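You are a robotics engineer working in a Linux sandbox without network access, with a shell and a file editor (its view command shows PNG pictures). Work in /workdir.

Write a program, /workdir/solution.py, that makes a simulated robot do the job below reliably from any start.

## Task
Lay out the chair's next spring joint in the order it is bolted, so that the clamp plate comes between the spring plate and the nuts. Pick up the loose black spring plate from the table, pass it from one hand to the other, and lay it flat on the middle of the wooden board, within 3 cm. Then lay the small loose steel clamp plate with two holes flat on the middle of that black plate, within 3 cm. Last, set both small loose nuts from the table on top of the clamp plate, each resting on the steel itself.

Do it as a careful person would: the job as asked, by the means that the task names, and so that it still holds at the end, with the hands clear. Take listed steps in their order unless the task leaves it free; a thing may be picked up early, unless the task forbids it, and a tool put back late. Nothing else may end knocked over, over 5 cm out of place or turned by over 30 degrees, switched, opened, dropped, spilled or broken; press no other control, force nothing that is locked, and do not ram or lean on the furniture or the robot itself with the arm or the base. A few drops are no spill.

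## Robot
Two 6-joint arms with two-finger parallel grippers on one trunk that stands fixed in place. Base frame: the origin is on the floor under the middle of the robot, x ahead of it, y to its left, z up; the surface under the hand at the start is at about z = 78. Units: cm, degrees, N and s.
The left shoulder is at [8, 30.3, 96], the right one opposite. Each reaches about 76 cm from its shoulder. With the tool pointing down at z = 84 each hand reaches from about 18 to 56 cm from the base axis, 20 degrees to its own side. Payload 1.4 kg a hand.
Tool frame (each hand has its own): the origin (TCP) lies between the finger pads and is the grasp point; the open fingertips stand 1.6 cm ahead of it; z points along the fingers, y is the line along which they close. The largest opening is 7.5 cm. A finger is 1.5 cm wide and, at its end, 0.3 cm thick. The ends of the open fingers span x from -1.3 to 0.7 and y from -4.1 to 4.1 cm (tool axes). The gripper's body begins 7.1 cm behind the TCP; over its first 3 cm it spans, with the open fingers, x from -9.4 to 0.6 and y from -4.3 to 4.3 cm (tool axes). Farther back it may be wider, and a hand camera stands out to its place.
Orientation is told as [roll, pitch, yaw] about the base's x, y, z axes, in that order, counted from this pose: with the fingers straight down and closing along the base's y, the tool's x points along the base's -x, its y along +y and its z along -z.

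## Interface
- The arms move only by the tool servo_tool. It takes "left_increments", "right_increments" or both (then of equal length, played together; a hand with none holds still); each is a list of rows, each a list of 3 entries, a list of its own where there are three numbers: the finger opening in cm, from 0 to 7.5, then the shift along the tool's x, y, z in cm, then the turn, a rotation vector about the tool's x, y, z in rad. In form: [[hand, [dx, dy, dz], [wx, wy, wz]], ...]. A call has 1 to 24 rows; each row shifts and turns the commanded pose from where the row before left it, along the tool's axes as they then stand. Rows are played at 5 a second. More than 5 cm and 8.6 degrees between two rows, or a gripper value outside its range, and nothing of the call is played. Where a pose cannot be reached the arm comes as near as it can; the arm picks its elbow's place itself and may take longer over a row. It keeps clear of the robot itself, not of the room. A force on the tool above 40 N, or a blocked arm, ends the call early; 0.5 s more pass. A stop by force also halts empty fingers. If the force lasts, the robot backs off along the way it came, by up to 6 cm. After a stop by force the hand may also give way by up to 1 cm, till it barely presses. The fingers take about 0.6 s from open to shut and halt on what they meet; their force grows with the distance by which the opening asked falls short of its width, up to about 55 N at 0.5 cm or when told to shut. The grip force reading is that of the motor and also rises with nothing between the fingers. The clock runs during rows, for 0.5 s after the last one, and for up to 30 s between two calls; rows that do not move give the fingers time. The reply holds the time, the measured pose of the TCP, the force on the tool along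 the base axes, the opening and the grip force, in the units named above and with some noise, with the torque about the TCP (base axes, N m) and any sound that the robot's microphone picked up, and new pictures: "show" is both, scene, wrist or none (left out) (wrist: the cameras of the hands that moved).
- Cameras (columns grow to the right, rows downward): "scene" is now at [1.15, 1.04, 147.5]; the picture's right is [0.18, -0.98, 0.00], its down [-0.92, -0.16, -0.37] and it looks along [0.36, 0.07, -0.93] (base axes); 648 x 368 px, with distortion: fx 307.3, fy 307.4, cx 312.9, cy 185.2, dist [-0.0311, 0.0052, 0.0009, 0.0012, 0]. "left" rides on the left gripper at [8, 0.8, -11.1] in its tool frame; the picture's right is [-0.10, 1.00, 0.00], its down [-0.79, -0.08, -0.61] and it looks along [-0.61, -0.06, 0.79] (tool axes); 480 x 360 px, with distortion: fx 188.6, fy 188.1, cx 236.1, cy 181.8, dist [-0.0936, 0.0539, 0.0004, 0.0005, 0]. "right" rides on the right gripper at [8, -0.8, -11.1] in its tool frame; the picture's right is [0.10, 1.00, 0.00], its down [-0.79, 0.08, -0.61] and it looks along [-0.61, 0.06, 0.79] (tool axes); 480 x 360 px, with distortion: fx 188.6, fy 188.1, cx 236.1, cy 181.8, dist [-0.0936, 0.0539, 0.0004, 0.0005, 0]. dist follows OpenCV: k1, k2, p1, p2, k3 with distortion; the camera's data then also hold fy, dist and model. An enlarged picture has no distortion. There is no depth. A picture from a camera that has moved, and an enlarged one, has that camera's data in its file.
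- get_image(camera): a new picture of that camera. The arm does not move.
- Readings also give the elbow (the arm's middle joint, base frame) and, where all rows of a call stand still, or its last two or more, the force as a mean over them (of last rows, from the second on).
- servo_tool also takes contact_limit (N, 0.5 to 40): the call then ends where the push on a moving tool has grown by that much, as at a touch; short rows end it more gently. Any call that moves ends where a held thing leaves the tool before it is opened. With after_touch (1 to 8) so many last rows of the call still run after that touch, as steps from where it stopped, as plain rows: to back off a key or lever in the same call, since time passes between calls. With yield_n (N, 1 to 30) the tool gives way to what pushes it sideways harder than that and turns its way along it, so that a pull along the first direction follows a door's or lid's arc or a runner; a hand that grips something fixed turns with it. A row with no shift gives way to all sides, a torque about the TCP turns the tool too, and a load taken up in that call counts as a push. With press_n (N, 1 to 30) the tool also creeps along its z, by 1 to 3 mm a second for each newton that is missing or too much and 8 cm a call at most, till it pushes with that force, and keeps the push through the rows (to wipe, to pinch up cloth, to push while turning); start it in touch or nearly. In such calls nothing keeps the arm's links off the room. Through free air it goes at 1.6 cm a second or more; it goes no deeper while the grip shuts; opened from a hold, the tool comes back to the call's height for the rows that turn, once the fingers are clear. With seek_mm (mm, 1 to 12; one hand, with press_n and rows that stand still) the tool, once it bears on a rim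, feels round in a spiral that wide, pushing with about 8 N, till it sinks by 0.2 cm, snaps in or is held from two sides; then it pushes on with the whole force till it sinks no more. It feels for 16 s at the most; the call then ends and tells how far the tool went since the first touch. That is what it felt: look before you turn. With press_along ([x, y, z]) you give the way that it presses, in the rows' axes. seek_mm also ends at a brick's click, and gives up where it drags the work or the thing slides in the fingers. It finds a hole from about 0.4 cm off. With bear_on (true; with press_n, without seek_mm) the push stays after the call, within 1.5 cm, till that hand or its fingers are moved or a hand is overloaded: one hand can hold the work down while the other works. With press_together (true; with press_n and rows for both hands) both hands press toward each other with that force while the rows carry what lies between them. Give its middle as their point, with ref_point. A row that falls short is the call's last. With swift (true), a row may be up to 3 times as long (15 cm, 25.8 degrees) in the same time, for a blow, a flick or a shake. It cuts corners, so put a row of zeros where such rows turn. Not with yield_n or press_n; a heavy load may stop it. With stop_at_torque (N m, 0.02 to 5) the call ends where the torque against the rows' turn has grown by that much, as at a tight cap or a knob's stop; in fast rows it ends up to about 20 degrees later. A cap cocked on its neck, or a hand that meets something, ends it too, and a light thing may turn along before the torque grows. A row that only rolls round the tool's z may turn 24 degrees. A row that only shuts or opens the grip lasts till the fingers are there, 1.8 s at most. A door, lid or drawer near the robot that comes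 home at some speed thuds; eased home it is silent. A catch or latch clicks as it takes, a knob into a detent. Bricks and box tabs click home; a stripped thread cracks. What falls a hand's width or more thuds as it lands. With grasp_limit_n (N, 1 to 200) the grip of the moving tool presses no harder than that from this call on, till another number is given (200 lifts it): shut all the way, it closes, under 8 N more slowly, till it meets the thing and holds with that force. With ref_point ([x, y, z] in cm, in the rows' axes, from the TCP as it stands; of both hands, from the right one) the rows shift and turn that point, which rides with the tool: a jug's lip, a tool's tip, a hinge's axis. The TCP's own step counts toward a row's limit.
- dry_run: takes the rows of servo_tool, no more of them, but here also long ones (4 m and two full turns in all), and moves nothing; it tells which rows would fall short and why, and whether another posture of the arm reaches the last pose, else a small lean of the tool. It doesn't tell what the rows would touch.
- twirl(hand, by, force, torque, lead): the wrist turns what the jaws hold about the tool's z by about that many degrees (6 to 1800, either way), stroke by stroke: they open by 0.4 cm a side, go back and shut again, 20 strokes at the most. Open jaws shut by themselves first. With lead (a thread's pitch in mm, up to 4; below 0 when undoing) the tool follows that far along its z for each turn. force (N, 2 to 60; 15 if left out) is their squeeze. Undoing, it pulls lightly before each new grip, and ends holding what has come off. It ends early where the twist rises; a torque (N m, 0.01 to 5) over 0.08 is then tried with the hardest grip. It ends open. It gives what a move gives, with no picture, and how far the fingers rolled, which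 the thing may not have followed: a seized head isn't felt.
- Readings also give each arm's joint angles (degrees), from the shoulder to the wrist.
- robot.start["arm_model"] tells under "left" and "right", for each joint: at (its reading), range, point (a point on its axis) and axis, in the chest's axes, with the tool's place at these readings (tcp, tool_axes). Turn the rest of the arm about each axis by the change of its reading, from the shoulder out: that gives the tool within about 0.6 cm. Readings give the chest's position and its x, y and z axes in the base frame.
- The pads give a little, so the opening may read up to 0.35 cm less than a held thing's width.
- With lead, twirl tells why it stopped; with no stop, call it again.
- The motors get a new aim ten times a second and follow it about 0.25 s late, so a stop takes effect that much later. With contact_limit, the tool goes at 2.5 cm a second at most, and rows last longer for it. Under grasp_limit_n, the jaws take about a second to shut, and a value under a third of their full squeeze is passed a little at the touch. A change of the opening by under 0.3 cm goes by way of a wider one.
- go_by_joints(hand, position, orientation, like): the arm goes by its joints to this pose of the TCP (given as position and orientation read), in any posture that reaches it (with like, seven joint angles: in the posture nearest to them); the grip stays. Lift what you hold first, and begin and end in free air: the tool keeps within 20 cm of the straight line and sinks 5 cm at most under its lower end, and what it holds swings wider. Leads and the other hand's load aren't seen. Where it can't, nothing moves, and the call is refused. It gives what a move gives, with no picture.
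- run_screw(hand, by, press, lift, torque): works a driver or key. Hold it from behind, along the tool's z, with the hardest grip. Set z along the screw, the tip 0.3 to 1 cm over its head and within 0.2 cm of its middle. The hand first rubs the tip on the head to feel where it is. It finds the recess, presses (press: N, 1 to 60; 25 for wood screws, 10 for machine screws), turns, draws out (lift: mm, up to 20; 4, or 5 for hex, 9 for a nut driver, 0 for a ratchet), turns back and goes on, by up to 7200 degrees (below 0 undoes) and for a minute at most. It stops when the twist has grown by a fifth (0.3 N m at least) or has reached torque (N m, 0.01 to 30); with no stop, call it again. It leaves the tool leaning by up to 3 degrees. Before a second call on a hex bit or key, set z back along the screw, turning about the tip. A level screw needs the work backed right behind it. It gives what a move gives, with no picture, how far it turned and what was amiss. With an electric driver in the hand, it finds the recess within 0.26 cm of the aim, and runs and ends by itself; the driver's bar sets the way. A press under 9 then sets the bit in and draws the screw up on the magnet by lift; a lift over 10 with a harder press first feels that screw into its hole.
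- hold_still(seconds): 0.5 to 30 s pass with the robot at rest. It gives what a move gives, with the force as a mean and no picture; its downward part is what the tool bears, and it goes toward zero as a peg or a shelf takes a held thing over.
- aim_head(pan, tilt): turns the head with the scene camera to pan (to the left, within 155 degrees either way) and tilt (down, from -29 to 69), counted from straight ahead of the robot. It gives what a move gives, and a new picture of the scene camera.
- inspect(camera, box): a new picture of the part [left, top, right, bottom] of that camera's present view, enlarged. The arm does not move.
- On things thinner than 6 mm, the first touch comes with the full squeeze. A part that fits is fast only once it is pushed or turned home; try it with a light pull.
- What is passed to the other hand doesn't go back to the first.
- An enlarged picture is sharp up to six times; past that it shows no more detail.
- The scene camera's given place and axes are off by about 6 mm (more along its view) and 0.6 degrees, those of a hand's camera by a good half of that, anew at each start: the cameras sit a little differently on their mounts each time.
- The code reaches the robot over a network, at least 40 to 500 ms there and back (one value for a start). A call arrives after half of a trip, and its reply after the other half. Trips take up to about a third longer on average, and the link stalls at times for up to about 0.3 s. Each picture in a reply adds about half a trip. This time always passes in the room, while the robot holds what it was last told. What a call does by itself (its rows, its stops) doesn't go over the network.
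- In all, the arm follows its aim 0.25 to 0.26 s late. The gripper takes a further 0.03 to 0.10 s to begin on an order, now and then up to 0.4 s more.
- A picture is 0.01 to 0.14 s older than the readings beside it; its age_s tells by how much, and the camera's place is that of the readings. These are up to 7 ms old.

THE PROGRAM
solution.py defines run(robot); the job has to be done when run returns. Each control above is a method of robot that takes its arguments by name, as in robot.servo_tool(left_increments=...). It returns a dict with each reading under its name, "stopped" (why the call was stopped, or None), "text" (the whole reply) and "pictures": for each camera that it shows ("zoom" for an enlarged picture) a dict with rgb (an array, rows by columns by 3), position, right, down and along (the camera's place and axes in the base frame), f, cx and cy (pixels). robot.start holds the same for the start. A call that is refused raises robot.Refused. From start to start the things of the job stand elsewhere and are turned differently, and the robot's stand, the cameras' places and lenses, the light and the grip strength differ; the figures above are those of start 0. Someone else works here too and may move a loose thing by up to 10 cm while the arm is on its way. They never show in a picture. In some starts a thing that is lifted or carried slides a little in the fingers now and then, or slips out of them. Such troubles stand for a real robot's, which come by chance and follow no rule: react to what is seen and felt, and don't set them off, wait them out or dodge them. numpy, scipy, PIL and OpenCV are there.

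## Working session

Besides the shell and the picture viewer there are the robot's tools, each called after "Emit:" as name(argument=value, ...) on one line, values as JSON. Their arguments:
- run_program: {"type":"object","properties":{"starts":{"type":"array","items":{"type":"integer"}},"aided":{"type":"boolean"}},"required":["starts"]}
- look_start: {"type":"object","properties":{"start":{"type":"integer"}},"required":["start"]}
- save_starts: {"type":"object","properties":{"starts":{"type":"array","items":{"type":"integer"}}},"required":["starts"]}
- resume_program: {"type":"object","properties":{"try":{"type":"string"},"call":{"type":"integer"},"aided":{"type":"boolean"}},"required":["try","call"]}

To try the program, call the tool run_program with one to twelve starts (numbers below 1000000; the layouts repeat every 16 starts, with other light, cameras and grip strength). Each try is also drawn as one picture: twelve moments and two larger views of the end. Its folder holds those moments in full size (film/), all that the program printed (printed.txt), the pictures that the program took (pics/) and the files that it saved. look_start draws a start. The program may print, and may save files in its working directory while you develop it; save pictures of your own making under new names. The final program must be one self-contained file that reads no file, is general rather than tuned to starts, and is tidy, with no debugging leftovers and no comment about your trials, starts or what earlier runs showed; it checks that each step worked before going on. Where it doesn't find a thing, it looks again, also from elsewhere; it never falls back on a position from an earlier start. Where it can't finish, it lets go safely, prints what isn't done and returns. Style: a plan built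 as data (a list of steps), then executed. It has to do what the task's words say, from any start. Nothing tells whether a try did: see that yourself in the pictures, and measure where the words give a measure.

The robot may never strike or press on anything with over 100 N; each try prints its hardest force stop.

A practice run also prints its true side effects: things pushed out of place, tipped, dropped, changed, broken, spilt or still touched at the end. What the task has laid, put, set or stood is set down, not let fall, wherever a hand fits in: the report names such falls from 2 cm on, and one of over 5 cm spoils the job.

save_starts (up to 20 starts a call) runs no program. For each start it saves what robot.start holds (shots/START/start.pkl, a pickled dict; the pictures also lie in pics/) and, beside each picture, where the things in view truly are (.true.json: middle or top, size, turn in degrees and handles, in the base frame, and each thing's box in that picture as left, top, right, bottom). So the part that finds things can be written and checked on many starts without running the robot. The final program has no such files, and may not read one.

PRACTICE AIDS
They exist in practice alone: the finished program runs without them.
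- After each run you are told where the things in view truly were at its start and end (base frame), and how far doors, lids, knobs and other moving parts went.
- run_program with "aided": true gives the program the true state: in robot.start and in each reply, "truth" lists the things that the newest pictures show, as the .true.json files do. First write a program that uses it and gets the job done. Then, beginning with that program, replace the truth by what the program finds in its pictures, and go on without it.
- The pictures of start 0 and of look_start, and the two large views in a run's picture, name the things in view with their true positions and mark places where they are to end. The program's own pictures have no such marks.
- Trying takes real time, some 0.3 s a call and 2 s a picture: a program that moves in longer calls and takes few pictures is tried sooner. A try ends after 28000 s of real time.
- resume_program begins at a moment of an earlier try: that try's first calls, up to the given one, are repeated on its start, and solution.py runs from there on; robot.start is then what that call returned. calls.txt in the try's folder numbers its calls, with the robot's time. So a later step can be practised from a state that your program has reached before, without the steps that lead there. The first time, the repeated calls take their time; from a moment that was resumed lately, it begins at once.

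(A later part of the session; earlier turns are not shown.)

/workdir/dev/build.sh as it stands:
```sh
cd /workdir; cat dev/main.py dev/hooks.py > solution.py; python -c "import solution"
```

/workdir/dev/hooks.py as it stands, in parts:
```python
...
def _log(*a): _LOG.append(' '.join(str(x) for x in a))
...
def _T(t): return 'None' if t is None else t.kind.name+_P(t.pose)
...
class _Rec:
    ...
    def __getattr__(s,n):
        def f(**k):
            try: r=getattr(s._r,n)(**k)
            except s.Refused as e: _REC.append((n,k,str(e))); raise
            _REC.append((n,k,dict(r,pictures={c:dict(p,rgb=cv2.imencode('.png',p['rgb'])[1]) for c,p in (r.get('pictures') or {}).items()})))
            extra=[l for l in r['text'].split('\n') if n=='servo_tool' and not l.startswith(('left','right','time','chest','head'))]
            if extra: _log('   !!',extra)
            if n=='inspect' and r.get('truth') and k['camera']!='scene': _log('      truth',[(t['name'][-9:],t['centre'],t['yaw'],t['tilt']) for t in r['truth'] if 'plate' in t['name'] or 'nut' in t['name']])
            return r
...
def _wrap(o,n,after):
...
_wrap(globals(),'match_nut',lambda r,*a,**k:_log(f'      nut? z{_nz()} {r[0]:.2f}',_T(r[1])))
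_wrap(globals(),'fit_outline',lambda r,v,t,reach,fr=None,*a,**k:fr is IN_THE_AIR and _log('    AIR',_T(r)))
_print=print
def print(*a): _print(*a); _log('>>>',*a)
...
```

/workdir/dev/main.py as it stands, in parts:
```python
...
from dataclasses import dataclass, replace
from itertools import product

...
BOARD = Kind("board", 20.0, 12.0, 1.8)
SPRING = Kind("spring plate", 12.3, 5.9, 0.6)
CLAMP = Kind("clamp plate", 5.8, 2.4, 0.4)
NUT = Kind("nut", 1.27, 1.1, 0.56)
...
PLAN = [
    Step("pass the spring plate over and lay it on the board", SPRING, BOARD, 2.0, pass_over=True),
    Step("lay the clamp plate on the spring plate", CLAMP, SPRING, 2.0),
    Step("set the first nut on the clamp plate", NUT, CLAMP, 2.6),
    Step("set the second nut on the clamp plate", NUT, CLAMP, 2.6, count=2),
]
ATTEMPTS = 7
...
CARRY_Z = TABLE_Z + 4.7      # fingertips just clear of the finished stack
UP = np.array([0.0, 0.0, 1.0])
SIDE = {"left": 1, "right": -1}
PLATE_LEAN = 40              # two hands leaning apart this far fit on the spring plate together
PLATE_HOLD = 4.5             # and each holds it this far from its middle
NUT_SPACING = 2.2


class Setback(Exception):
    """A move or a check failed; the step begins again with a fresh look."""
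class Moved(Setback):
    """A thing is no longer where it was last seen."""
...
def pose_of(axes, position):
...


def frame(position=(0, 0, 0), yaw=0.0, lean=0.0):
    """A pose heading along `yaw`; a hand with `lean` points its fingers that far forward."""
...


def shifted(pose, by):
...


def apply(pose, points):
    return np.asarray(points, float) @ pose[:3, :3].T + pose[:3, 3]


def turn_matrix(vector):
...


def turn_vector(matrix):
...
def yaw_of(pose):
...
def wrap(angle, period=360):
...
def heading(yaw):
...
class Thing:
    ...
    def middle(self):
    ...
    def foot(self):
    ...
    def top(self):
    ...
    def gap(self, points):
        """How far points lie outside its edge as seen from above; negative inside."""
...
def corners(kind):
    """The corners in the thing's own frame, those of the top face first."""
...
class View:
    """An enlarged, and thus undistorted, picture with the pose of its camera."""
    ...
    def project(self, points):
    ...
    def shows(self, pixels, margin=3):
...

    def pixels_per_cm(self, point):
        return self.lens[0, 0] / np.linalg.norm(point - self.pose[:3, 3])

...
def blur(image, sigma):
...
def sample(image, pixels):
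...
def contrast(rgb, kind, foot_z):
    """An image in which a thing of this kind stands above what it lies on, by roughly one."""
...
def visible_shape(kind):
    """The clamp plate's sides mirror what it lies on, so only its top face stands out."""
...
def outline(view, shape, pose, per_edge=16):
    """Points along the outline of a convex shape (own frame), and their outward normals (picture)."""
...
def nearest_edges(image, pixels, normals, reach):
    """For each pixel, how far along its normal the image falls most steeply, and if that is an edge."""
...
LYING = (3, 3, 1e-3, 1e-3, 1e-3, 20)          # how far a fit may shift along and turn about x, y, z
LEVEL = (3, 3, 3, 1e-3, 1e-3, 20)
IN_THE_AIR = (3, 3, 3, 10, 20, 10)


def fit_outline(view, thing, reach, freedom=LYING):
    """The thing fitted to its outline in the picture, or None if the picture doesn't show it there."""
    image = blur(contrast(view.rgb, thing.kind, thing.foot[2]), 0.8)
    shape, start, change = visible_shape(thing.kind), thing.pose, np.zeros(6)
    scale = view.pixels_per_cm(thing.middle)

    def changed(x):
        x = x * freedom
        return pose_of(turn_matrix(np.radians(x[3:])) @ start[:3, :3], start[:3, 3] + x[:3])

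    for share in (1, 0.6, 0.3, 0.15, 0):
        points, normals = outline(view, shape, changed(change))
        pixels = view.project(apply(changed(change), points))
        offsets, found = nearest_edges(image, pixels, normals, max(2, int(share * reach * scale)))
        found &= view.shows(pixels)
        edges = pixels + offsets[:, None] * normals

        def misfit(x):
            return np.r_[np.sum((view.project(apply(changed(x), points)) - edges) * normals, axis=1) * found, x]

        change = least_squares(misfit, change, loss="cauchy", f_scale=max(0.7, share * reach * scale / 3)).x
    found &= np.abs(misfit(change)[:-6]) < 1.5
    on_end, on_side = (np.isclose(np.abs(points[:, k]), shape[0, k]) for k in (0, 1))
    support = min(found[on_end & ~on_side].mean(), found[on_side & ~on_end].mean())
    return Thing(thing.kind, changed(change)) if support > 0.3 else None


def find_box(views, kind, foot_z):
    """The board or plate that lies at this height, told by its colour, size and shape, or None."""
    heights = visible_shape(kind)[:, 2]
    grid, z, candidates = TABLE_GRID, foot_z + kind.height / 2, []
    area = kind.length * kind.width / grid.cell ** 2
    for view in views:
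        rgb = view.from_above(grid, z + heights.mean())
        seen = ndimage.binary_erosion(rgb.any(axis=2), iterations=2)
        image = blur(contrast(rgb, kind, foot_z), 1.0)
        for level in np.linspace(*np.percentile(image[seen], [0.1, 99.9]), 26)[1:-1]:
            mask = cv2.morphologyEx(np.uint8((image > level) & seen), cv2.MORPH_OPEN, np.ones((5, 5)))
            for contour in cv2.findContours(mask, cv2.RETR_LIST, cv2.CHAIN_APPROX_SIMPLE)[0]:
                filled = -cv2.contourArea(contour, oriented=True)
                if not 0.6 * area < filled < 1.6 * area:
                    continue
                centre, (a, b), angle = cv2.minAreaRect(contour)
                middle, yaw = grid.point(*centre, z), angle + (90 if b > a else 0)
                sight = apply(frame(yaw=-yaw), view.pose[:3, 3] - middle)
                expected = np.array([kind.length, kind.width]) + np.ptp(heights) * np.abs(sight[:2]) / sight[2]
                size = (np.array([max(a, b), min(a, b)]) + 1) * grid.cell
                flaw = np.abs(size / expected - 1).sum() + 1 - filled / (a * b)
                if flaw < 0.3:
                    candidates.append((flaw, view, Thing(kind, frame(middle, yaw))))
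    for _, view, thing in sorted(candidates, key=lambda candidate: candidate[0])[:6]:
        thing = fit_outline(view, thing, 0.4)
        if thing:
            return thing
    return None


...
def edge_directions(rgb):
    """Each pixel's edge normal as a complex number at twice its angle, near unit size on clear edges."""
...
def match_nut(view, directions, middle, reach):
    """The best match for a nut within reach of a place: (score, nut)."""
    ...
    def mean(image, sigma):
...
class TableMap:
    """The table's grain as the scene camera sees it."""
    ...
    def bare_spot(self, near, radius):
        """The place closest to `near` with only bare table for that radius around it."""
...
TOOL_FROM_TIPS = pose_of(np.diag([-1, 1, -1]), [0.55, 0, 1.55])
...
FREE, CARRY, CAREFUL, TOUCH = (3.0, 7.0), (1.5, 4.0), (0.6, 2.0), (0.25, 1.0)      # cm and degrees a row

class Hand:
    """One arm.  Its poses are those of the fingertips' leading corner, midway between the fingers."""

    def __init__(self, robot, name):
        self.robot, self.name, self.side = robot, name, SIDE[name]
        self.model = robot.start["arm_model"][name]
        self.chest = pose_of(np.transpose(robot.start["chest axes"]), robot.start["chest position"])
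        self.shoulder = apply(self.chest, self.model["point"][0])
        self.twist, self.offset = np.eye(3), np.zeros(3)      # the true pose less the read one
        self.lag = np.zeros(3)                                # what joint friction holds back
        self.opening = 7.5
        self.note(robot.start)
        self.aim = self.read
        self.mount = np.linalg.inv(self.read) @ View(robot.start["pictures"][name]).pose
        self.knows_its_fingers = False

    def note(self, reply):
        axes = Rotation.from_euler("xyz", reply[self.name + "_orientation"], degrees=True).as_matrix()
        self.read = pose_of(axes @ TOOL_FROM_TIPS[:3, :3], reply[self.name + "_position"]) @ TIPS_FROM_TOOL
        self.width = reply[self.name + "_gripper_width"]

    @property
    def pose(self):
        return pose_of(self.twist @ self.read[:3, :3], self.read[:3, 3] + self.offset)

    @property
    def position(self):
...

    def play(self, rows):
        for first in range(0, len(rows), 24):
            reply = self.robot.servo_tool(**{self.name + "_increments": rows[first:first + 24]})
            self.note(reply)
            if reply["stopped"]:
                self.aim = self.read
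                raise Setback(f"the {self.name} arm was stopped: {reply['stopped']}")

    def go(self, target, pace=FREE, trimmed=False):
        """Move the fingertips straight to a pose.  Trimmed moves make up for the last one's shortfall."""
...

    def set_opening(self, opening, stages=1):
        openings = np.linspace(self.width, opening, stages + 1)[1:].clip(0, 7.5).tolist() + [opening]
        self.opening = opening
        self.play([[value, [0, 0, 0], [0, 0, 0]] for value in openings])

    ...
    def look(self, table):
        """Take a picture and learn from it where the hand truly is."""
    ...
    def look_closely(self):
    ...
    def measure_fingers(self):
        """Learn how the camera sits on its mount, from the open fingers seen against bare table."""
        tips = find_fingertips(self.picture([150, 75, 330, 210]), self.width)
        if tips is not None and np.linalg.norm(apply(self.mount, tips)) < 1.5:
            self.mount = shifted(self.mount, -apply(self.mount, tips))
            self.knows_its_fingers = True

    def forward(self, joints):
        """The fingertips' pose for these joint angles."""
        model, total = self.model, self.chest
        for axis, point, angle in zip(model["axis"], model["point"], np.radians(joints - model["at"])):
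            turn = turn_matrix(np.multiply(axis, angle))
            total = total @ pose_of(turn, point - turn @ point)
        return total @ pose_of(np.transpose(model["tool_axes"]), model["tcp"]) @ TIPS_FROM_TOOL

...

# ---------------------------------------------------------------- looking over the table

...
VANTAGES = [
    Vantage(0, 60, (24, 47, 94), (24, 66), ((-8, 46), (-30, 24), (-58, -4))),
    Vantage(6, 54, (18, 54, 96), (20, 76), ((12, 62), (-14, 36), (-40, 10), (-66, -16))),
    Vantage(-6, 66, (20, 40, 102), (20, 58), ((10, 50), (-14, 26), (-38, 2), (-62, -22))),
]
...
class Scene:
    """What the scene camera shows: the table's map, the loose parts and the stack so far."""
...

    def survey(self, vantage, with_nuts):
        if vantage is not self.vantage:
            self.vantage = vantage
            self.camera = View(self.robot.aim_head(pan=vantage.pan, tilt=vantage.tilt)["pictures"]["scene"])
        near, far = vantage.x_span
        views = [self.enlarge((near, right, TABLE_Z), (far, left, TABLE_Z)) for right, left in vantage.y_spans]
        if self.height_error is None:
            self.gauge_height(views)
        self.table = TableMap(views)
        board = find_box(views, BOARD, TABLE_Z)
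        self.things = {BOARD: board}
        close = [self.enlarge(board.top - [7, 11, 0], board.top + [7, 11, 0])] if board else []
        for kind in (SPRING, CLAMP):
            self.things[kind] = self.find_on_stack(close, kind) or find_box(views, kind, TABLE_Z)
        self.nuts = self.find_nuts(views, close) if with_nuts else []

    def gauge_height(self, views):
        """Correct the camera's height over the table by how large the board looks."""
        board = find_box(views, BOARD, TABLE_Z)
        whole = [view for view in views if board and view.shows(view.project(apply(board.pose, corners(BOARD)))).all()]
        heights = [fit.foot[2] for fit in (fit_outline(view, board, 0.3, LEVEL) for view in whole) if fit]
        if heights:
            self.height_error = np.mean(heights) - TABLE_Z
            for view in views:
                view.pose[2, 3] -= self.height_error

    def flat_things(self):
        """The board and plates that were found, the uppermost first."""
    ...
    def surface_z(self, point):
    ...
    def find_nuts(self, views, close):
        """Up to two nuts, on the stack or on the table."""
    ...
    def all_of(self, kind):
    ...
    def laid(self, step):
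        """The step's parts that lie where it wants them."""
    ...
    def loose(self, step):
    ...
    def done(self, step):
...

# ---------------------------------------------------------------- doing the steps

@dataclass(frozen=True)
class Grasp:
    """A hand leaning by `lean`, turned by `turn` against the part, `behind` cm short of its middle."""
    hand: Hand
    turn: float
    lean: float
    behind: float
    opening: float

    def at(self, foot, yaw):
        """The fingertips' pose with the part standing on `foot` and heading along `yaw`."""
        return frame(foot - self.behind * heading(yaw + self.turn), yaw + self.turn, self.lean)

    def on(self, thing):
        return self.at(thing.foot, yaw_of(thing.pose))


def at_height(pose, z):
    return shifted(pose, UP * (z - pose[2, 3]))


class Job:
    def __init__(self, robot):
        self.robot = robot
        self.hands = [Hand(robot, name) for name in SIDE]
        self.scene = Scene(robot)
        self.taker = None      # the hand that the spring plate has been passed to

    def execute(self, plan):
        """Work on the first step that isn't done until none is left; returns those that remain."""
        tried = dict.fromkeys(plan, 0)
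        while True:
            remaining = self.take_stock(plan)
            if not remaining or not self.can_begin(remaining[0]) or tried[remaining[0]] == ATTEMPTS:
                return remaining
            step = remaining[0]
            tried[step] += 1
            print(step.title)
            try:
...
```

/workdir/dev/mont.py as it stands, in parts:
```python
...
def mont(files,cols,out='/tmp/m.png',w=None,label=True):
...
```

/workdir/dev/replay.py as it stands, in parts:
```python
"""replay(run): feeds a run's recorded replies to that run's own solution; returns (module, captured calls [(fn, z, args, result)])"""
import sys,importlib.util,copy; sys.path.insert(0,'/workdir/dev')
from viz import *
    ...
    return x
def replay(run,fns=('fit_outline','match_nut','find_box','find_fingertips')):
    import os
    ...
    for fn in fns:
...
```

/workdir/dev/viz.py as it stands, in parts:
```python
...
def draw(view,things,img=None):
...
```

View /tmp/m.png

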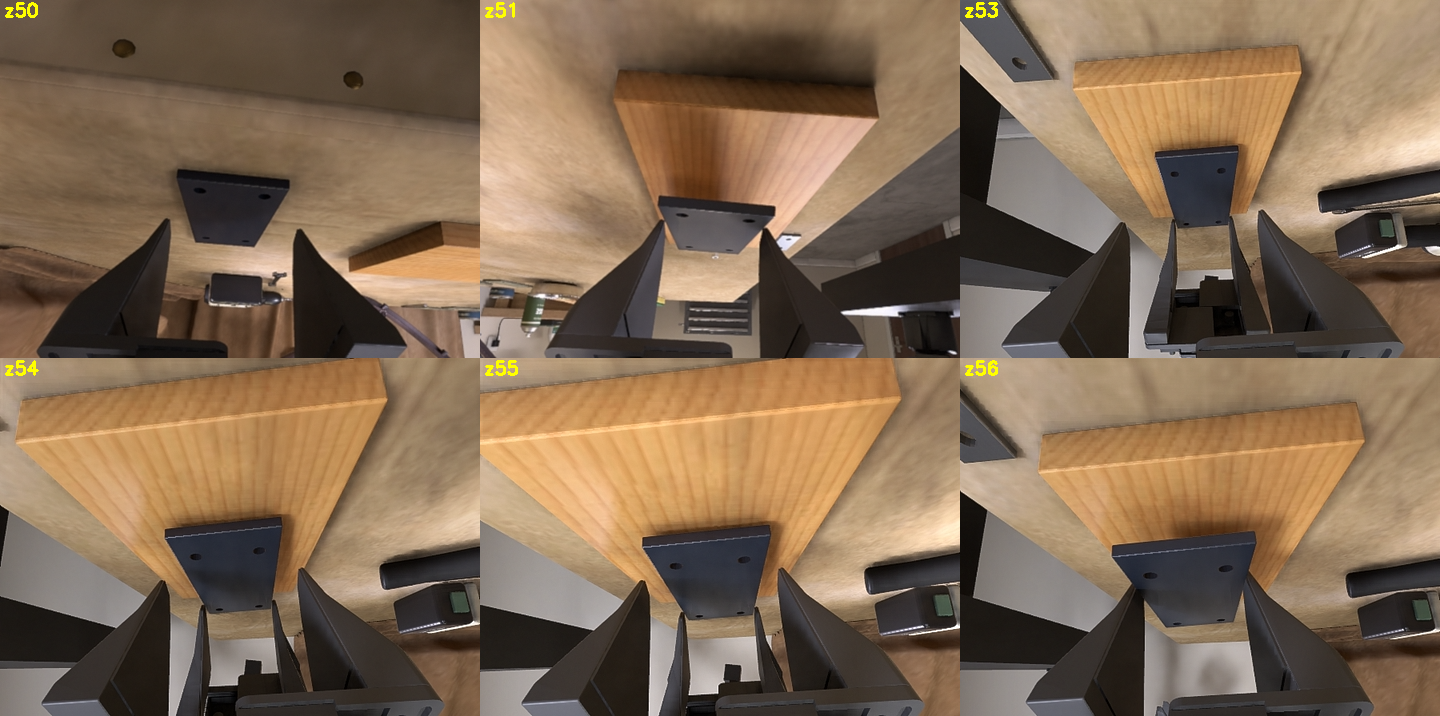

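```bash
cd /workdir && cat > /tmp/t1.py <<'E'
import sys; sys.path.insert(0,'/workdir/dev')
from replay import *
cap=replay('005_start0')
ims=[]
for fn,z,a,r in cap:
    if fn=='fit_outline' and z==56:
        view,thing=a[:2]
        image = blur(contrast(view.rgb, thing.kind, thing.foot[2]), 0.8)
        ims.append(draw(view,[thing],image*80))
        pts,n=outline(view,corners(BOARD),thing.pose)
        px=view.project(apply(thing.pose,pts))
        steps=np.arange(-12,13)
        prof=sample(image,px[:,None]+steps[:,None]*n[:,None])
        fall=prof[:,:-2]-prof[:,2:]
        for p,q,f in zip(pts,px,fall): print(p,q,f.argmax()-11,round(f.max(),2))
        print(view.rgb.shape,view.lens)
mont(ims,1)
E
python /tmp/t1.py
```

```text
[ 8.82 -6.    0.9 ] [393.78 108.49] -4 0.67
[ 7.65 -6.    0.9 ] [379.26 129.69] -4 0.68
[ 6.47 -6.    0.9 ] [367.49 146.88] -3 0.67
[ 5.29 -6.    0.9 ] [357.76 161.1 ] -3 0.68
[ 4.12 -6.    0.9 ] [349.57 173.05] -2 0.65
[ 2.94 -6.    0.9 ] [342.6  183.24] -2 0.62
[ 1.76 -6.    0.9 ] [336.58 192.02] -1 0.47
[ 0.59 -6.    0.9 ] [331.34 199.68] -3 0.56
[-0.59 -6.    0.9 ] [326.73 206.41] -2 0.57
[-1.76 -6.    0.9 ] [322.64 212.38] -2 0.51
[-2.94 -6.    0.9 ] [319.  217.7] -1 0.44
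[-4.12 -6.    0.9 ] [315.73 222.48] -2 0.53
[-5.29 -6.    0.9 ] [312.77 226.8 ] -2 0.76
[-6.47 -6.    0.9 ] [310.1  230.71] -2 0.8
[-7.65 -6.    0.9 ] [307.65 234.28] -2 0.67
[-8.82 -6.    0.9 ] [305.42 237.54] 9 0.09
[-10.    -5.29   0.9 ] [296.92 240.89] 7 0.2
[-10.    -4.59   0.9 ] [290.5  241.25] -9 0.23
[-10.    -3.88   0.9 ] [284.1  241.61] 0 0.21
[-10.    -3.18   0.9 ] [277.72 241.96] -8 -0.01
[-10.    -2.47   0.9 ] [271.36 242.32] 9 0.05
[-10.    -1.76   0.9 ] [265.02 242.67] 5 0.04
[-10.    -1.06   0.9 ] [258.71 243.02] 8 0.05
[-10.    -0.35   0.9 ] [252.41 243.37] 6 0.03
[-10.     0.35   0.9 ] [246.14 243.72] 11 0.05
[-10.     1.06   0.9 ] [239.89 244.06] 11 0.04
[-10.     1.76   0.9 ] [233.66 244.41] 8 0.09
[-10.     2.47   0.9 ] [227.44 244.76] 10 0.1
[-10.     3.18   0.9 ] [221.25 245.1 ] 9 0.13
[-10.     3.88   0.9 ] [215.08 245.44] 6 0.1
[-10.     4.59   0.9 ] [208.93 245.79] 4 0.1
[-10.     5.29   0.9 ] [202.8  246.13] 1 0.1
[-8.82  6.    0.9 ] [194.29 243.8 ] 2 0.1
[-7.65  6.    0.9 ] [191.68 240.9 ] -9 0.05
[-6.47  6.    0.9 ] [188.84 237.75] 10 0.78
[-5.29  6.    0.9 ] [185.72 234.3 ] 10 0.14
[-4.12  6.    0.9 ] [182.31 230.5 ] -5 0.12
[-2.94  6.    0.9 ] [178.53 226.32] -9 0.89
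[-1.76  6.    0.9 ] [174.34 221.67] -9 0.2
[-0.59  6.    0.9 ] [169.67 216.49] -9 0.07
[0.59 6.   0.9 ] [164.42 210.67] -11 0.05
[1.76 6.   0.9 ] [158.49 204.09] -9 0.32
[2.94 6.   0.9 ] [151.72 196.58] -11 0.18
[4.12 6.   0.9 ] [143.93 187.94] 0 0.66
[5.29 6.   0.9 ] [134.88 177.89] 0 0.43
[6.47 6.   0.9 ] [124.21 166.06] 0 0.34
[7.65 6.   0.9 ] [111.47 151.93] 1 0.36
[8.82 6.   0.9 ] [ 95.97 134.74] 0 0.44
[10.    6.    0.77] [ 77.06 110.46] -1 0.88
[10.    6.    0.64] [ 77.4  107.54] -1 0.9
[10.    6.    0.51] [ 77.74 104.65] -1 0.84
[10.    6.    0.39] [ 78.07 101.77] -1 0.85
[10.    6.    0.26] [78.4 98.9] -1 0.84
[10.    6.    0.13] [78.73 96.05] -1 0.92
[10.  6.  0.] [79.06 93.22] -1 0.85
[10.    6.   -0.13] [79.38 90.41] -1 0.74
[10.    6.   -0.26] [79.71 87.61] -1 0.67
[10.    6.   -0.39] [80.03 84.83] -1 0.78
[10.    6.   -0.51] [80.35 82.06] -1 0.83
[10.    6.   -0.64] [80.67 79.31] -1 0.83
[10.    6.   -0.77] [80.98 76.57] -1 0.68
[10.    5.29 -0.9 ] [98.73 72.01] -2 0.67
[10.    4.59 -0.9 ] [116.33  70.16] -2 0.78
[10.    3.88 -0.9 ] [134.11  68.28] -2 0.66
[10.    3.18 -0.9 ] [152.06  66.39] -2 0.49
[10.    2.47 -0.9 ] [170.19  64.48] -2 0.7
[10.    1.76 -0.9 ] [188.5   62.55] -2 0.68
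[10.    1.06 -0.9 ] [206.99  60.59] -2 0.62
[10.    0.35 -0.9 ] [225.67  58.62] -2 0.59
[10.   -0.35 -0.9 ] [244.54  56.63] -2 0.65
[10.   -1.06 -0.9 ] [263.6   54.62] -2 0.76
[10.   -1.76 -0.9 ] [282.86  52.59] -2 0.74
[10.   -2.47 -0.9 ] [302.31  50.54] -2 0.7
[10.   -3.18 -0.9 ] [321.96  48.47] -2 0.72
[10.   -3.88 -0.9 ] [341.82  46.37] -2 0.7
[10.   -4.59 -0.9 ] [361.88  44.26] -2 0.82
[10.   -5.29 -0.9 ] [382.16  42.12] -2 0.66
[10.   -6.   -0.78] [403.25  42.63] -7 0.64
[10.   -6.   -0.66] [403.86  45.31] -7 0.83
[10.   -6.   -0.54] [404.48  48.01] -7 0.65
[10.   -6.   -0.42] [405.1   50.72] -7 0.56
[10.  -6.  -0.3] [405.72  53.46] -7 0.57
[10.   -6.   -0.18] [406.34  56.2 ] -7 0.5
[10.   -6.   -0.06] [406.97  58.97] -7 0.48
[10.   -6.    0.06] [407.61  61.74] -7 0.48
[10.   -6.    0.18] [408.24  64.54] -6 0.44
[10.  -6.   0.3] [408.88  67.35] -6 0.49
[10.   -6.    0.42] [409.53  70.18] -7 0.5
[10.   -6.    0.54] [410.17  73.03] -7 0.51
[10.   -6.    0.66] [410.83  75.89] -7 0.62
[10.   -6.    0.78] [411.48  78.77] -7 0.59
(358, 480, 3) [[253.6   0.  234.9]
 [  0.  253.6 255.5]
 [  0.    0.    1. ]]
```

View /tmp/m.png

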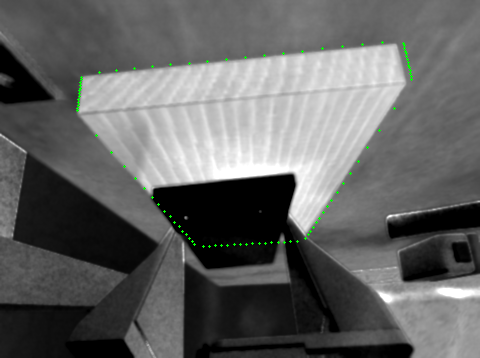

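```bash
cd /workdir && cat dev/main.py > solution.py && cat >> solution.py <<'E'

def run(robot):
    L,R=Hand(robot,'left'),Hand(robot,'right')
    L.go(frame((42,30,90),-90,40))
    for lg in (20,30,40,45):
        R.opening=5.8
        R.go(frame((42,-3,87),90,lg)); R.go(frame((42,-3,87),90,lg),trimmed=True)
        out=[]
        for lt in (40,45,50,55):
            Ds=np.arange(13,1.4,-0.5)
            tools=[L.aim@TOOL_FROM_TIPS]+[frame(R.position+[0,d,-0.35],-90,lt)@TOOL_FROM_TIPS for d in Ds]
            steps=[np.linalg.inv(a)@b for a,b in zip(tools,tools[1:])]
            t=robot.dry_run(left_increments=[[7.5,s[:3,3].tolist(),turn_vector(s[:3,:3]).tolist()] for s in steps])['text']
            import re
            m=re.search(r'rows? (\d+)',t)
            out.append((lt,Ds[int(m.group(1))-1] if m else None))
        print(lg,out,t[:150])
E
```

```text
(no output)
```

Emit:
run_program(starts=[0])

```text
start 0: the program ran to its end; ended at 15 s after 25 calls; force stops 0; side effects: none; picture: runs/007_start0/film.png
truly, at the start (base frame, cm): new spring plate middle [36.9, -15.1, 78.3], turned 0.0 degrees; backing board top [40.0, 9.0, 79.8], turned -90.0 degrees; loose clamp plate middle [31.3, 21.2, 78.2], turned 0.0 degrees; swivel rocker chair middle [75.0, 34.1, 106.3], turned -114.0 degrees; combination spanner middle [67.0, -4.2, 78.3], turned -172.0 degrees; release button of the drill battery middle [67.0, -7.1, 80.7], slid to -0.0 (shut 0.0, open 0.2); drill battery middle [66.4, -11.9, 80.8], turned 87.0 degrees
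truly, at the end (base frame, cm): new spring plate middle [36.9, -15.1, 78.3], turned 0.0 degrees; backing board top [40.0, 9.0, 79.8], turned -90.0 degrees; loose clamp plate middle [31.3, 21.2, 78.2], turned 0.0 degrees; combination spanner middle [67.0, -4.2, 78.3], turned -172.0 degrees; release button of the drill battery middle [67.0, -7.1, 80.7], slid to -0.0 (shut 0.0, open 0.2); drill battery middle [66.4, -11.9, 80.8], turned 87.0 degrees; ball-pein hammer middle [68.2, 6.2, 79.3], turned -158.0 degrees; swivel rocker chair middle [75.0, 34.1, 106.3], turned -114.0 degrees; cordless drill middle [77.0, -10.3, 80.8], turned 87.0 degrees; drill chuck middle [83.0, -1.2, 80.7], turned to -0.0 degrees (shut 0.0, open 360.0); twist bit middle [83.3, 3.3, 80.7], turned -3.0 degrees; combination spanner middle [59.5, 70.0, 78.3], turned -78.0 degrees
truly, parts that move: release button of the drill battery slides from 0 (shut) to 2 (open) mm: -0 at the start, -0 to -0 on the way, -0 at the end; drill chuck turns from 0 (shut) to 360 (open) degrees: -0 at the start, -0 to -0 on the way, -0 at the end
20 [(40, np.float64(4.5)), (45, np.float64(3.0)), (50, np.float64(1.5)), (55, None)] every row is in reach
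30 [(40, None), (45, None), (50, None), (55, None)] every row is in reach
40 [(40, None), (45, None), (50, None), (55, None)] every row is in reach
45 [(40, None), (45, None), (50, None), (55, None)] every row is in reach
```

```bash
cd /workdir
python - <<'E'
import re
s=open('dev/main.py').read()
def rep(a,b,cnt=1):
    global s
    assert s.count(a)>=1,a
    s=s.replace(a,b)
def between(a,b,new):
    global s
    i=s.index(a); j=s.index(b,i) if b else len(s)
    s=s[:i]+new+s[j:]
rep('''PLATE_LEAN = 40              # two hands leaning apart this far fit on the spring plate together
PLATE_HOLD = 4.5             # and each holds it this far from its middle
''','')
between('def fit_outline(','def find_box(','''def fit_outline(view, thing, reach, freedom):
    """Fit a thing to its outline in the picture: (share of the outline that shows, fitted thing)."""
    image = blur(contrast(view.rgb, thing.kind, thing.foot[2]), 0.8)
    shape, start, change = visible_shape(thing.kind), thing.pose, np.zeros(6)
    scale = view.pixels_per_cm(apply(start, shape)).max()

    def changed(x):
        x = x * freedom
        return pose_of(turn_matrix(np.radians(x[3:])) @ start[:3, :3], start[:3, 3] + x[:3])

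    for share in (1, 0.6, 0.3, 0.15, 0):
        points, normals = outline(view, shape, changed(change))
        pixels = view.project(apply(changed(change), points))
        offsets, found = nearest_edges(image, pixels, normals, max(2, int(max(share * reach, 0.15) * scale)))
        found &= view.shows(pixels)
        edges = pixels + offsets[:, None] * normals

        def misfit(x):
            return np.r_[np.sum((view.project(apply(changed(x), points)) - edges) * normals, axis=1) * found, x]

        change = least_squares(misfit, change, loss="cauchy", f_scale=max(0.7, max(share * reach, 0.15) * scale / 3)).x
    found &= np.abs(misfit(change)[:-6]) < max(1.5, 0.12 * scale)
    facing = np.sign(apply(np.linalg.inv(start), view.pose[:3, 3])[0])
    x, y = (points[:, :2] / shape[0, :2]).round(3).T
    edges = (x == facing) & (np.abs(y) < 1), (y == 1) & (np.abs(x) < 1), (y == -1) & (np.abs(x) < 1)
    near_end, *sides = (found[edge].mean() for edge in edges)
    return found.mean() * (near_end > 0.5 and max(sides) > 0.3), Thing(thing.kind, changed(change))


def best_fit(view, guesses, reach, freedom=LYING):
    """The guess that fits the picture best, after fitting, or None if the picture shows none of them."""
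    support, thing = max((fit_outline(view, guess, reach, freedom) for guess in guesses), key=lambda fit: fit[0])
    return thing if support > 0.35 else None


''')
rep("return self.lens[0, 0] / np.linalg.norm(point - self.pose[:3, 3])","return self.lens[0, 0] / np.linalg.norm(points - self.pose[:3, 3], axis=-1)")
rep("def pixels_per_cm(self, point):","def pixels_per_cm(self, points):")
rep("thing = fit_outline(view, thing, 0.4)","thing = best_fit(view, [thing], 0.4)")
rep("fit_outline(view, board, 0.3, LEVEL)","best_fit(view, [board], 0.3, LEVEL)")
rep("IN_THE_AIR = (3, 3, 3, 10, 20, 10)","IN_THE_AIR = (3, 3, 3, 15, 15, 10)")

between('class Hand:','    def note(self','''class Hand:
    """One arm.  Its poses are those of the fingertips' leading corner, midway between the fingers."""
    BULGE = (9.95, 0, 8.65)      # the corner of the gripper's body that stands out ahead of the fingers
    WRIST = (5.0, 0, 25.5)

    def __init__(self, robot, name):
        self.robot, self.name, self.side = robot, name, SIDE[name]
        chest = pose_of(np.transpose(robot.start["chest axes"]), robot.start["chest position"])
        self.shoulder = apply(chest, robot.start["arm_model"][name]["point"][0])
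        self.twist, self.offset = np.eye(3), np.zeros(3)      # the true pose less the read one
        self.lag = np.zeros(3)                                # what load and joint friction hold back
        self.opening = 7.5
        self.note(robot.start)
        self.aim = self.read
        self.mount = np.linalg.inv(self.read) @ View(robot.start["pictures"][name]).pose
        self.knows_its_fingers = False

''')
between('    def play(self','    def set_opening(','''    def as_read(self, pose):
        return pose_of(self.twist.T @ pose[:3, :3], pose[:3, 3] - self.offset)

    def rows(self, aims):
        """The servo rows that lead from the present aim through these."""
        tools = [aim @ TOOL_FROM_TIPS for aim in [self.aim] + aims]
        steps = [np.linalg.inv(a) @ b for a, b in zip(tools, tools[1:])]
        return [[self.opening, step[:3, 3].tolist(), turn_vector(step[:3, :3]).tolist()] for step in steps]

    def reaches(self, poses):
        """Whether the arm can come down on each of these poses in turn, with some room to spare."""
        way = []
        for pose in poses:
            above = at_height(pose, CARRY_Z)
            way += [above] + [shifted(pose, heading(angle) - UP * 0.6) for angle in (0, 90, 180, 270)] + [above]
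        rows = self.rows([self.as_read(pose) for pose in way])
        return "fall short" not in self.robot.dry_run(**{self.name + "_increments": rows})["text"]

    def play(self, rows):
        for first in range(0, len(rows), 24):
            reply = self.robot.servo_tool(**{self.name + "_increments": rows[first:first + 24]})
            self.note(reply)
            if reply["stopped"] or "out of reach" in reply["text"]:
                self.aim, self.lag = self.read, np.zeros(3)
                raise Setback(f"the {self.name} arm stopped short: {reply['stopped'] or 'out of reach'}")

    def go(self, target, pace=FREE):
        """Move the fingertips straight to a pose.  Slow moves make up for the last one's lag."""
        start, end = self.aim, shifted(self.as_read(target), self.lag * (pace is not FREE))
        way, turn = end[:3, 3] - start[:3, 3], turn_vector(start[:3, :3].T @ end[:3, :3])
        count = 1 + int(max(np.linalg.norm(way) / pace[0], np.degrees(np.linalg.norm(turn)) / pace[1]))
        rows = self.rows([pose_of(start[:3, :3] @ turn_matrix(t * turn), start[:3, 3] + t * way)
                          for t in np.r_[np.linspace(0, 1, count + 1)[1:], 1]])
        self.aim = end
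        self.play(rows)
        self.lag = np.clip(end[:3, 3] - self.read[:3, 3], -1.2, 1.2)

''')
between('    def forward(self','# ---------------------------------------------------------------- looking over','\n')
s=s.replace('''            self.knows_its_fingers = True

\n# ---''','''            self.knows_its_fingers = True\n\n\n# ---''')
rep('''def at_height(pose, z):
    return shifted(pose, UP * (z - pose[2, 3]))


''','')
rep('''def apply(pose, points):''','''def at_height(pose, z):
    return shifted(pose, UP * (z - pose[2, 3]))


def apply(pose, points):''')
rep("def survey(self, vantage, with_nuts):","def survey(self, vantage, keep_map=False):")
rep("        self.table = TableMap(views)\n","        if not keep_map:\n            self.table = TableMap(views)\n")
rep("self.find_nuts(views, close) if with_nuts else []","self.find_nuts(views, close)")
between('# ---------------------------------------------------------------- doing the steps',None,'''# ---------------------------------------------------------------- doing the steps

@dataclass(frozen=True)
class Grasp:
    """A hand turned by `turn` against the part, leaning by `lean`, and `behind` cm short of its middle."""
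    hand: Hand
    turn: float
    lean: float
    behind: float

    def at(self, foot, yaw):
        """The fingertips' pose with the part standing on `foot` and heading along `yaw`."""
        return frame(foot - self.behind * heading(yaw + self.turn), yaw + self.turn, self.lean)

    def on(self, thing):
        return self.at(thing.foot, yaw_of(thing.pose))


# (lean, behind, cost): by the middle, or so that there is room on the plate for the other hand
PLAIN_GRASPS = [(30, 0.15, 0), (20, 0.25, 0.5), (40, 0.05, 1), (10, 0.4, 1.5), (47, 0, 3)]
GIVING_GRASPS = [(40, 2.0, 0), (40, 1.0, 0.5), (40, 0.2, 1), (19, 4.8, 3)]


class Job:
    def __init__(self, robot, plan):
        self.robot, self.plan = robot, plan
        self.hands = [Hand(robot, name) for name in SIDE]
        self.scene = Scene(robot)
        self.taker = None      # the hand that the spring plate has been passed to
        self.misses = []       # poses at which a grasp has failed

    def execute(self):
        """Work on the first step that isn't done until none is left; returns those that remain."""
        tried = dict.fromkeys(self.plan, 0)
        while (step := self.take_stock()) and tried[step] < ATTEMPTS:
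            tried[step] += 1
            print(step.title)
            try:
                self.carry_out(step)
            except (Setback, self.robot.Refused) as setback:
                print("  setback:", setback)
                self.let_go()
        return self.remaining()

    def to_be_passed(self, step):
        return step.pass_over and not self.taker

    def remaining(self):
        return list(dropwhile(lambda step: self.scene.done(step) and not self.to_be_passed(step), self.plan))

    def parts_for(self, step):
        return self.scene.all_of(step.part) if self.to_be_passed(step) else self.scene.loose(step)

    def take_stock(self):
        """The step to do next, if any.  Looks with the hands out of the way, from elsewhere if a part is missing."""
        for vantage in VANTAGES:
            for hand in self.hands:
                self.park(hand, vantage)
            self.scene.survey(vantage)
            step = next(iter(self.remaining()), None)
            if not step or self.scene.things[step.onto] and self.parts_for(step):
                return step
        return None

    def carry_out(self, step):
        part = min(self.parts_for(step), key=lambda thing: thing.middle[0])
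        grasp = self.choose_grasp(part, step)
        self.pick(part, grasp)
        if self.to_be_passed(step):
            grasp = self.pass_over(grasp)
        self.lay(grasp, step)

    # -- getting clear

    def park(self, hand, vantage=VANTAGES[0]):
        place = frame(np.multiply(vantage.park, [1, hand.side, 1]), lean=10)
        for _ in range(3):
            if np.linalg.norm(hand.position - place[:3, 3]) > 2.5:
                with suppress(Setback):
                    self.rise(hand)
                    hand.go(place)

    def rise(self, hand):
        for _ in range(2):
            if hand.position[2] < CARRY_Z - 0.6:
                hand.go(at_height(hand.pose, CARRY_Z), CAREFUL)

    def let_go(self):
        """Set down whatever is still held, and lift the empty hands clear."""
        for hand in self.hands:
            if any(hand.holds(kind) for kind in (SPRING, CLAMP, NUT)):
                with suppress(Setback):
                    hand.go(at_height(hand.pose, self.scene.surface_z(hand.position)), CAREFUL)
            with suppress(Setback):
                if hand.opening == 0:
                    hand.set_opening(min(hand.width + 1.2, 7.5), stages=3)
                self.rise(hand)

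    # -- choosing a grasp

    def strain(self, hand, pose):
        """A cost for a far reach, a twisted wrist, or a wrist beyond the board, where the chair hangs over."""
        outward = pose[:3, 3] - hand.shoulder
        askew = abs(wrap(yaw_of(pose) - np.degrees(np.arctan2(outward[1], outward[0]))))
        beyond = apply(pose, hand.WRIST)[0] - self.scene.things[BOARD].middle[0]
        return np.linalg.norm(outward) / 10 + askew / 60 + 0.5 * max(0, beyond)

    def choose_grasp(self, part, step):
        """The handiest grasp with which the part can be both picked up and brought to its place."""
        others = [thing for thing in self.scene.flat_things() + self.scene.nuts
                  if thing is not part and thing.top[2] > part.foot[2] + 0.1]
        fingers = [[x, side * (opening_for(part.kind) / 2 + y), 0]
                   for x, y, side in product((-0.8, 0, 0.8, 1.5), (0, 0.6), (1, -1))]
        hands = [self.taker] if step.pass_over and self.taker else self.hands
        turns = range(0, 360, 60 if part.kind is NUT else 180)
        styles = GIVING_GRASPS if self.to_be_passed(step) else PLAIN_GRASPS
        costs = {}
        for hand, turn, (lean, behind, cost) in product(hands, turns, styles):
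            grasp = Grasp(hand, turn, lean, behind)
            pose = grasp.on(part)
            footprint = apply(frame(pose[:3, 3], yaw_of(pose)), fingers)
            room = min([thing.gap(footprint).min() for thing in others] + [0.4])
            misses = sum(np.all(np.abs(pose - miss) < [0.1, 0.1, 0.1, 0.6]) for miss in self.misses)
            costs[grasp] = cost + self.strain(hand, pose) + 8 * (0.4 - room) + 1.2 * misses
        for grasp in sorted(costs, key=costs.get)[:20]:
            end = self.holding_out(grasp) if self.to_be_passed(step) else self.placing(grasp, step, self.scene.things[step.onto])
            if grasp.hand.reaches([grasp.on(part), end]):
                return grasp
        raise Setback(f"no hand reaches the {part.kind.name}")

    def holding_out(self, grasp):
        """The fingertips' pose that offers the spring plate to the other hand, low over the board."""
        x, y, _ = self.scene.things[BOARD].middle
        return grasp.at(np.array([np.clip(x, 36, 47), y, CARRY_Z]), -90 * grasp.hand.side - grasp.turn)

    def placing(self, grasp, step, base):
        """The fingertips' pose that sets the part on the base: a plate in the middle, the nuts side by side."""
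        poses = []
        for turn in (0, 180):
            along = 0.0
            if step.part is NUT:
                taken = [apply(np.linalg.inv(base.pose), nut.middle)[0] for nut in self.scene.laid(step)]
                along = taken[0] - np.copysign(NUT_SPACING, taken[0]) if taken else -heading(turn)[0] * NUT_SPACING / 2
            poses.append(replace(grasp, turn=turn).at(base.top + along * base.pose[:3, 0], yaw_of(base.pose)))
        return min(poses, key=lambda pose: self.strain(grasp.hand, pose))

    # -- picking, passing and laying

    def sight(self, hand, thing):
        """Locate the hand, and the thing anew through its camera."""
        view = hand.look(self.scene.table)
        if thing.kind is NUT:
            view = hand.look_closely()
            score, seen = match_nut(view, edge_directions(view.rgb), thing.middle, 0.6)
            yaw = yaw_of(thing.pose) + wrap(yaw_of(seen.pose) - yaw_of(thing.pose), 60)
            seen = Thing(NUT, frame(seen.middle, yaw)) if score > 0.3 else None
        else:
            seen = best_fit(view, [thing], 0.5)
        if not seen:
            raise Moved(f"the {thing.kind.name} is not where it was")
        return seen

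    def come_down(self, hand, thing, goal, heights, press):
        """Lower the fingertips by stages onto goal(thing), looking and correcting at each stage."""
        for height in heights:
            thing = self.sight(hand, thing)
            hand.go(shifted(goal(thing), UP * height), CAREFUL)
        target = goal(self.sight(hand, thing))
        for _ in range(3):
            if np.linalg.norm((hand.position - target[:3, 3])[:2]) < 0.25:
                break
            hand.go(shifted(target, UP * heights[-1]), CAREFUL)
        for _ in range(3):
            hand.go(shifted(target, -UP * press), TOUCH)
            if hand.position[2] < target[2, 3] + 0.12:
                break

    def pick(self, part, grasp):
        hand = grasp.hand
        self.learn_fingers(hand)
        self.misses.append(grasp.on(part))
        hand.opening = opening_for(part.kind)
        hand.go(at_height(grasp.on(part), CARRY_Z + 1))
        self.come_down(hand, part, grasp.on, heights=(2.4, 1.2), press=0.15)
        hand.set_opening(0, stages=3)
        if not hand.holds(part.kind):
            raise Setback(f"the fingers closed to {hand.width} cm, not on the {part.kind.name}")
        self.misses.pop()
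        self.rise(hand)
        self.check_hold(hand, part.kind)

    def learn_fingers(self, hand):
        for radius in (9, 12):
            if not hand.knows_its_fingers:
                spot = self.scene.table.bare_spot(hand.shoulder + [38, 0, 0], radius)
                hand.opening = 7.5
                hand.go(frame(spot + [-5, 0, 6], lean=15))
                hand.measure_fingers()

    def check_hold(self, hand, kind):
        if not hand.holds(kind):
            raise Setback(f"the {kind.name} is no longer in the {hand.name} hand")

    def pass_over(self, grasp):
        """Hold the spring plate out and take its free end with the other hand; returns that hand's grasp."""
        giver = grasp.hand
        taker = next(hand for hand in self.hands if hand is not giver)
        giver.go(self.holding_out(grasp), CARRY)
        self.learn_fingers(taker)
        for _ in range(3):
            self.check_hold(giver, SPRING)
            new_grasp = self.reach_for_plate(taker, grasp)
            taker.set_opening(0, stages=3)
            if taker.holds(SPRING):
                break
            taker.set_opening(7.5)
        self.check_hold(taker, SPRING)
        giver.set_opening(7.5, stages=3)
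        self.taker = taker
        giver.go(shifted(giver.pose, 2 * UP - 5 * heading(yaw_of(giver.pose))), CAREFUL)
        self.park(giver)
        return new_grasp

    def reach_for_plate(self, taker, grasp):
        """Bring the open fingers round the plate that is held out, as near to the other hand as there is room."""
        giver, underside = grasp.hand, -UP * SPRING.height / 2
        giver.look(self.scene.table)
        holds = [replace(grasp, turn=180, lean=grasp.lean + droop, behind=grasp.behind + slide).at(underside, 0)
                 for droop in (3, 12, 21) for slide in (0, 1.5, -1.5)]
        guesses = [Thing(SPRING, giver.pose @ np.linalg.inv(hold)) for hold in holds]
        taker.opening = 7.5
        for stand_off, pace in (([-12, 0, 4.5], FREE), ([-8, 0, 3], CARRY)):
            taker.go(frame(guesses[0].middle, yaw_of(guesses[0].pose)) @ frame(stand_off, lean=40), pace)
        for stand_off in ([-1.5, 0, 2.0], [-0.7, 0, 1.2], [0, 0, 0]):
            plate = best_fit(taker.look(self.scene.table), guesses, 0.8, IN_THE_AIR)
            if not plate:
                raise Setback("the spring plate doesn't show where it is held out")
            guesses = [plate]
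            room = apply(np.linalg.inv(plate.pose) @ giver.pose, giver.BULGE)[0] - HANDS_APART
            for lean in (40, 44, 48):
                behind = np.clip(apply(frame(lean=lean), taker.BULGE)[0] - room, 0.2, 5.0)
                if behind < 4.5:
                    break
            new_grasp = Grasp(taker, 0, lean, behind)
            taker.go(plate.pose @ new_grasp.at(underside - UP * 0.35 + stand_off, 0), CAREFUL)
        return new_grasp

    def lay(self, grasp, step):
        hand, goal = grasp.hand, partial(self.placing, grasp, step)
        for looks_left in (2, 1, 0):
            base = self.scene.things[step.onto]
            hand.go(at_height(goal(base), CARRY_Z), CARRY)
            try:
                self.come_down(hand, base, goal, heights=(1.0,), press=0.1)
                break
            except Moved:
                if not looks_left:
                    raise
                self.look_past(hand, step)
        self.check_hold(hand, step.part)
        hand.set_opening(min(step.part.width + 1.2, 7.5), stages=4)
        self.rise(hand)

    def look_past(self, hand, step):
        """Draw a laden hand aside and find the stack anew."""
        self.rise(hand)
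        hand.go(shifted(hand.pose, [0, 28 * hand.side, 0]), CARRY)
        self.scene.survey(self.scene.vantage, keep_map=True)
        if not self.scene.things[step.onto] or self.remaining()[:1] != [step]:
            raise Setback(f"the {step.onto.name} is not ready for the {step.part.name}")


def run(robot):
    for step in Job(robot, PLAN).execute():
        print("not done:", step.title)
''')
rep("from itertools import product","from functools import partial\nfrom itertools import dropwhile, product")
rep("NUT_SPACING = 2.2\n","NUT_SPACING = 2.2\nHANDS_APART = 2.2            # between the grippers' bodies while both hold the spring plate\n")
rep('''# (lean, behind, cost): by''','''def opening_for(kind):
    return min(kind.width + 1.6, 7.5)


# (lean, behind, cost): by''')
open('dev/main.py','w').write(s)

h=open('dev/hooks.py').read()
h=h.replace("if n=='servo_tool' and not l.startswith(('left','right','time','chest','head'))]","if n=='servo_tool' and not l.startswith(('left_','right_','time','chest','head','left joints','right joints'))]")
h=h.replace("            if extra:","            if n=='dry_run' and 'short' in r['text']: _log('    dry',r['text'][:130])\n            if extra:")
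h=h.replace("_wrap(globals(),'fit_outline',lambda r,v,t,reach,fr=None,*a,**k:fr is IN_THE_AIR and _log('    AIR',_T(r)))","_wrap(globals(),'fit_outline',lambda r,v,t,reach,fr=None,*a,**k:v.pose[2,3]<120 and _log(f'      fit {r[0]:.2f}',_T(r[1])))")
h=h.replace("[(t['name'][-9:],t['centre'],t['yaw'],t['tilt']) for t in r['truth'] if 'plate' in t['name'] or 'nut' in t['name']]","*[f\"{t['name'][-9:-4]}{t['centre']}{t['yaw']:.0f}/{t['tilt']}\" for t in r['truth'] if t['name'].endswith(('plate','nut'))]")
open('dev/hooks.py','w').write(h)
E
sh dev/build.sh
```

```text
(no output)
```

Emit:
run_program(starts=[0,3], aided=true)

```text
start 0: the program ran to its end; ended at 194 s after 161 calls; force stops 0; side effects: none; picture: runs/008_start0/film.png
truly, at the start (base frame, cm): new spring plate middle [36.9, -15.1, 78.3], turned 0.0 degrees; backing board top [40.0, 9.0, 79.8], turned -90.0 degrees; loose clamp plate middle [31.3, 21.2, 78.2], turned 0.0 degrees; swivel rocker chair middle [75.0, 34.1, 106.3], turned -114.0 degrees; combination spanner middle [67.0, -4.2, 78.3], turned -172.0 degrees; release button of the drill battery middle [67.0, -7.1, 80.7], slid to -0.0 (shut 0.0, open 0.2); drill battery middle [66.4, -11.9, 80.8], turned 87.0 degrees
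truly, at the end (base frame, cm): new spring plate middle [39.9, 8.6, 80.1], turned 89.0 degrees; backing board top [40.0, 9.0, 79.8], turned -90.0 degrees; loose clamp plate middle [39.2, 8.1, 80.6], turned 2.0 degrees; upper rear outer nut middle [39.5, 9.3, 81.1], turned -149.0 degrees; upper rear inner nut middle [39.3, 6.8, 81.1], turned -149.0 degrees
truly, parts that move: release button of the drill battery slides from 0 (shut) to 2 (open) mm: -0 at the start, -0 to -0 on the way, -0 at the end; drill trigger slides from 0 (shut) to 8 (open) mm: -0 at the start, -0 to -0 on the way, -0 at the end; drill direction switch slides from -4 (shut) to 4 (open) mm: -3.5 at the start, -3.5 to -3.5 on the way, -3.5 at the end; drill chuck turns from 0 (shut) to 360 (open) degrees: -0 at the start, -0 to -0 on the way, -0 at the end
pass the spring plate over and lay it on the board
lay the clamp plate on the spring plate
set the first nut on the clamp plate
set the second nut on the clamp plate

start 3: the program ran to its end; ended at 232 s after 166 calls; force stops 0; side effects: none; picture: runs/008_start3/film.png
truly, at the start (base frame, cm): new spring plate middle [42.0, -36.4, 78.3], turned 0.0 degrees; backing board top [45.0, 4.0, 79.8], turned -90.0 degrees; loose clamp plate middle [37.0, 20.5, 78.2], turned 0.0 degrees
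truly, at the end (base frame, cm): new spring plate middle [38.9, -3.1, 80.1], turned 93.0 degrees; backing board top [38.9, -2.6, 79.8], turned -90.0 degrees; loose clamp plate middle [38.3, -3.6, 80.6], turned 5.0 degrees; upper rear outer nut middle [38.3, -2.2, 81.1], turned -144.0 degrees; upper rear inner nut middle [38.7, -4.5, 81.1], turned 154.0 degrees
truly, parts that move: drill chuck turns from 0 (shut) to 360 (open) degrees: -0 at the start, -0 to -0 on the way, -0 at the end; release button of the drill battery slides from 0 (shut) to 2 (open) mm: -0 at the start, -0 to -0 on the way, -0 at the end
pass the spring plate over and lay it on the board
  setback: the left arm stopped short: out of reach
lay the clamp plate on the spring plate
set the first nut on the clamp plate
set the second nut on the clamp plate
```

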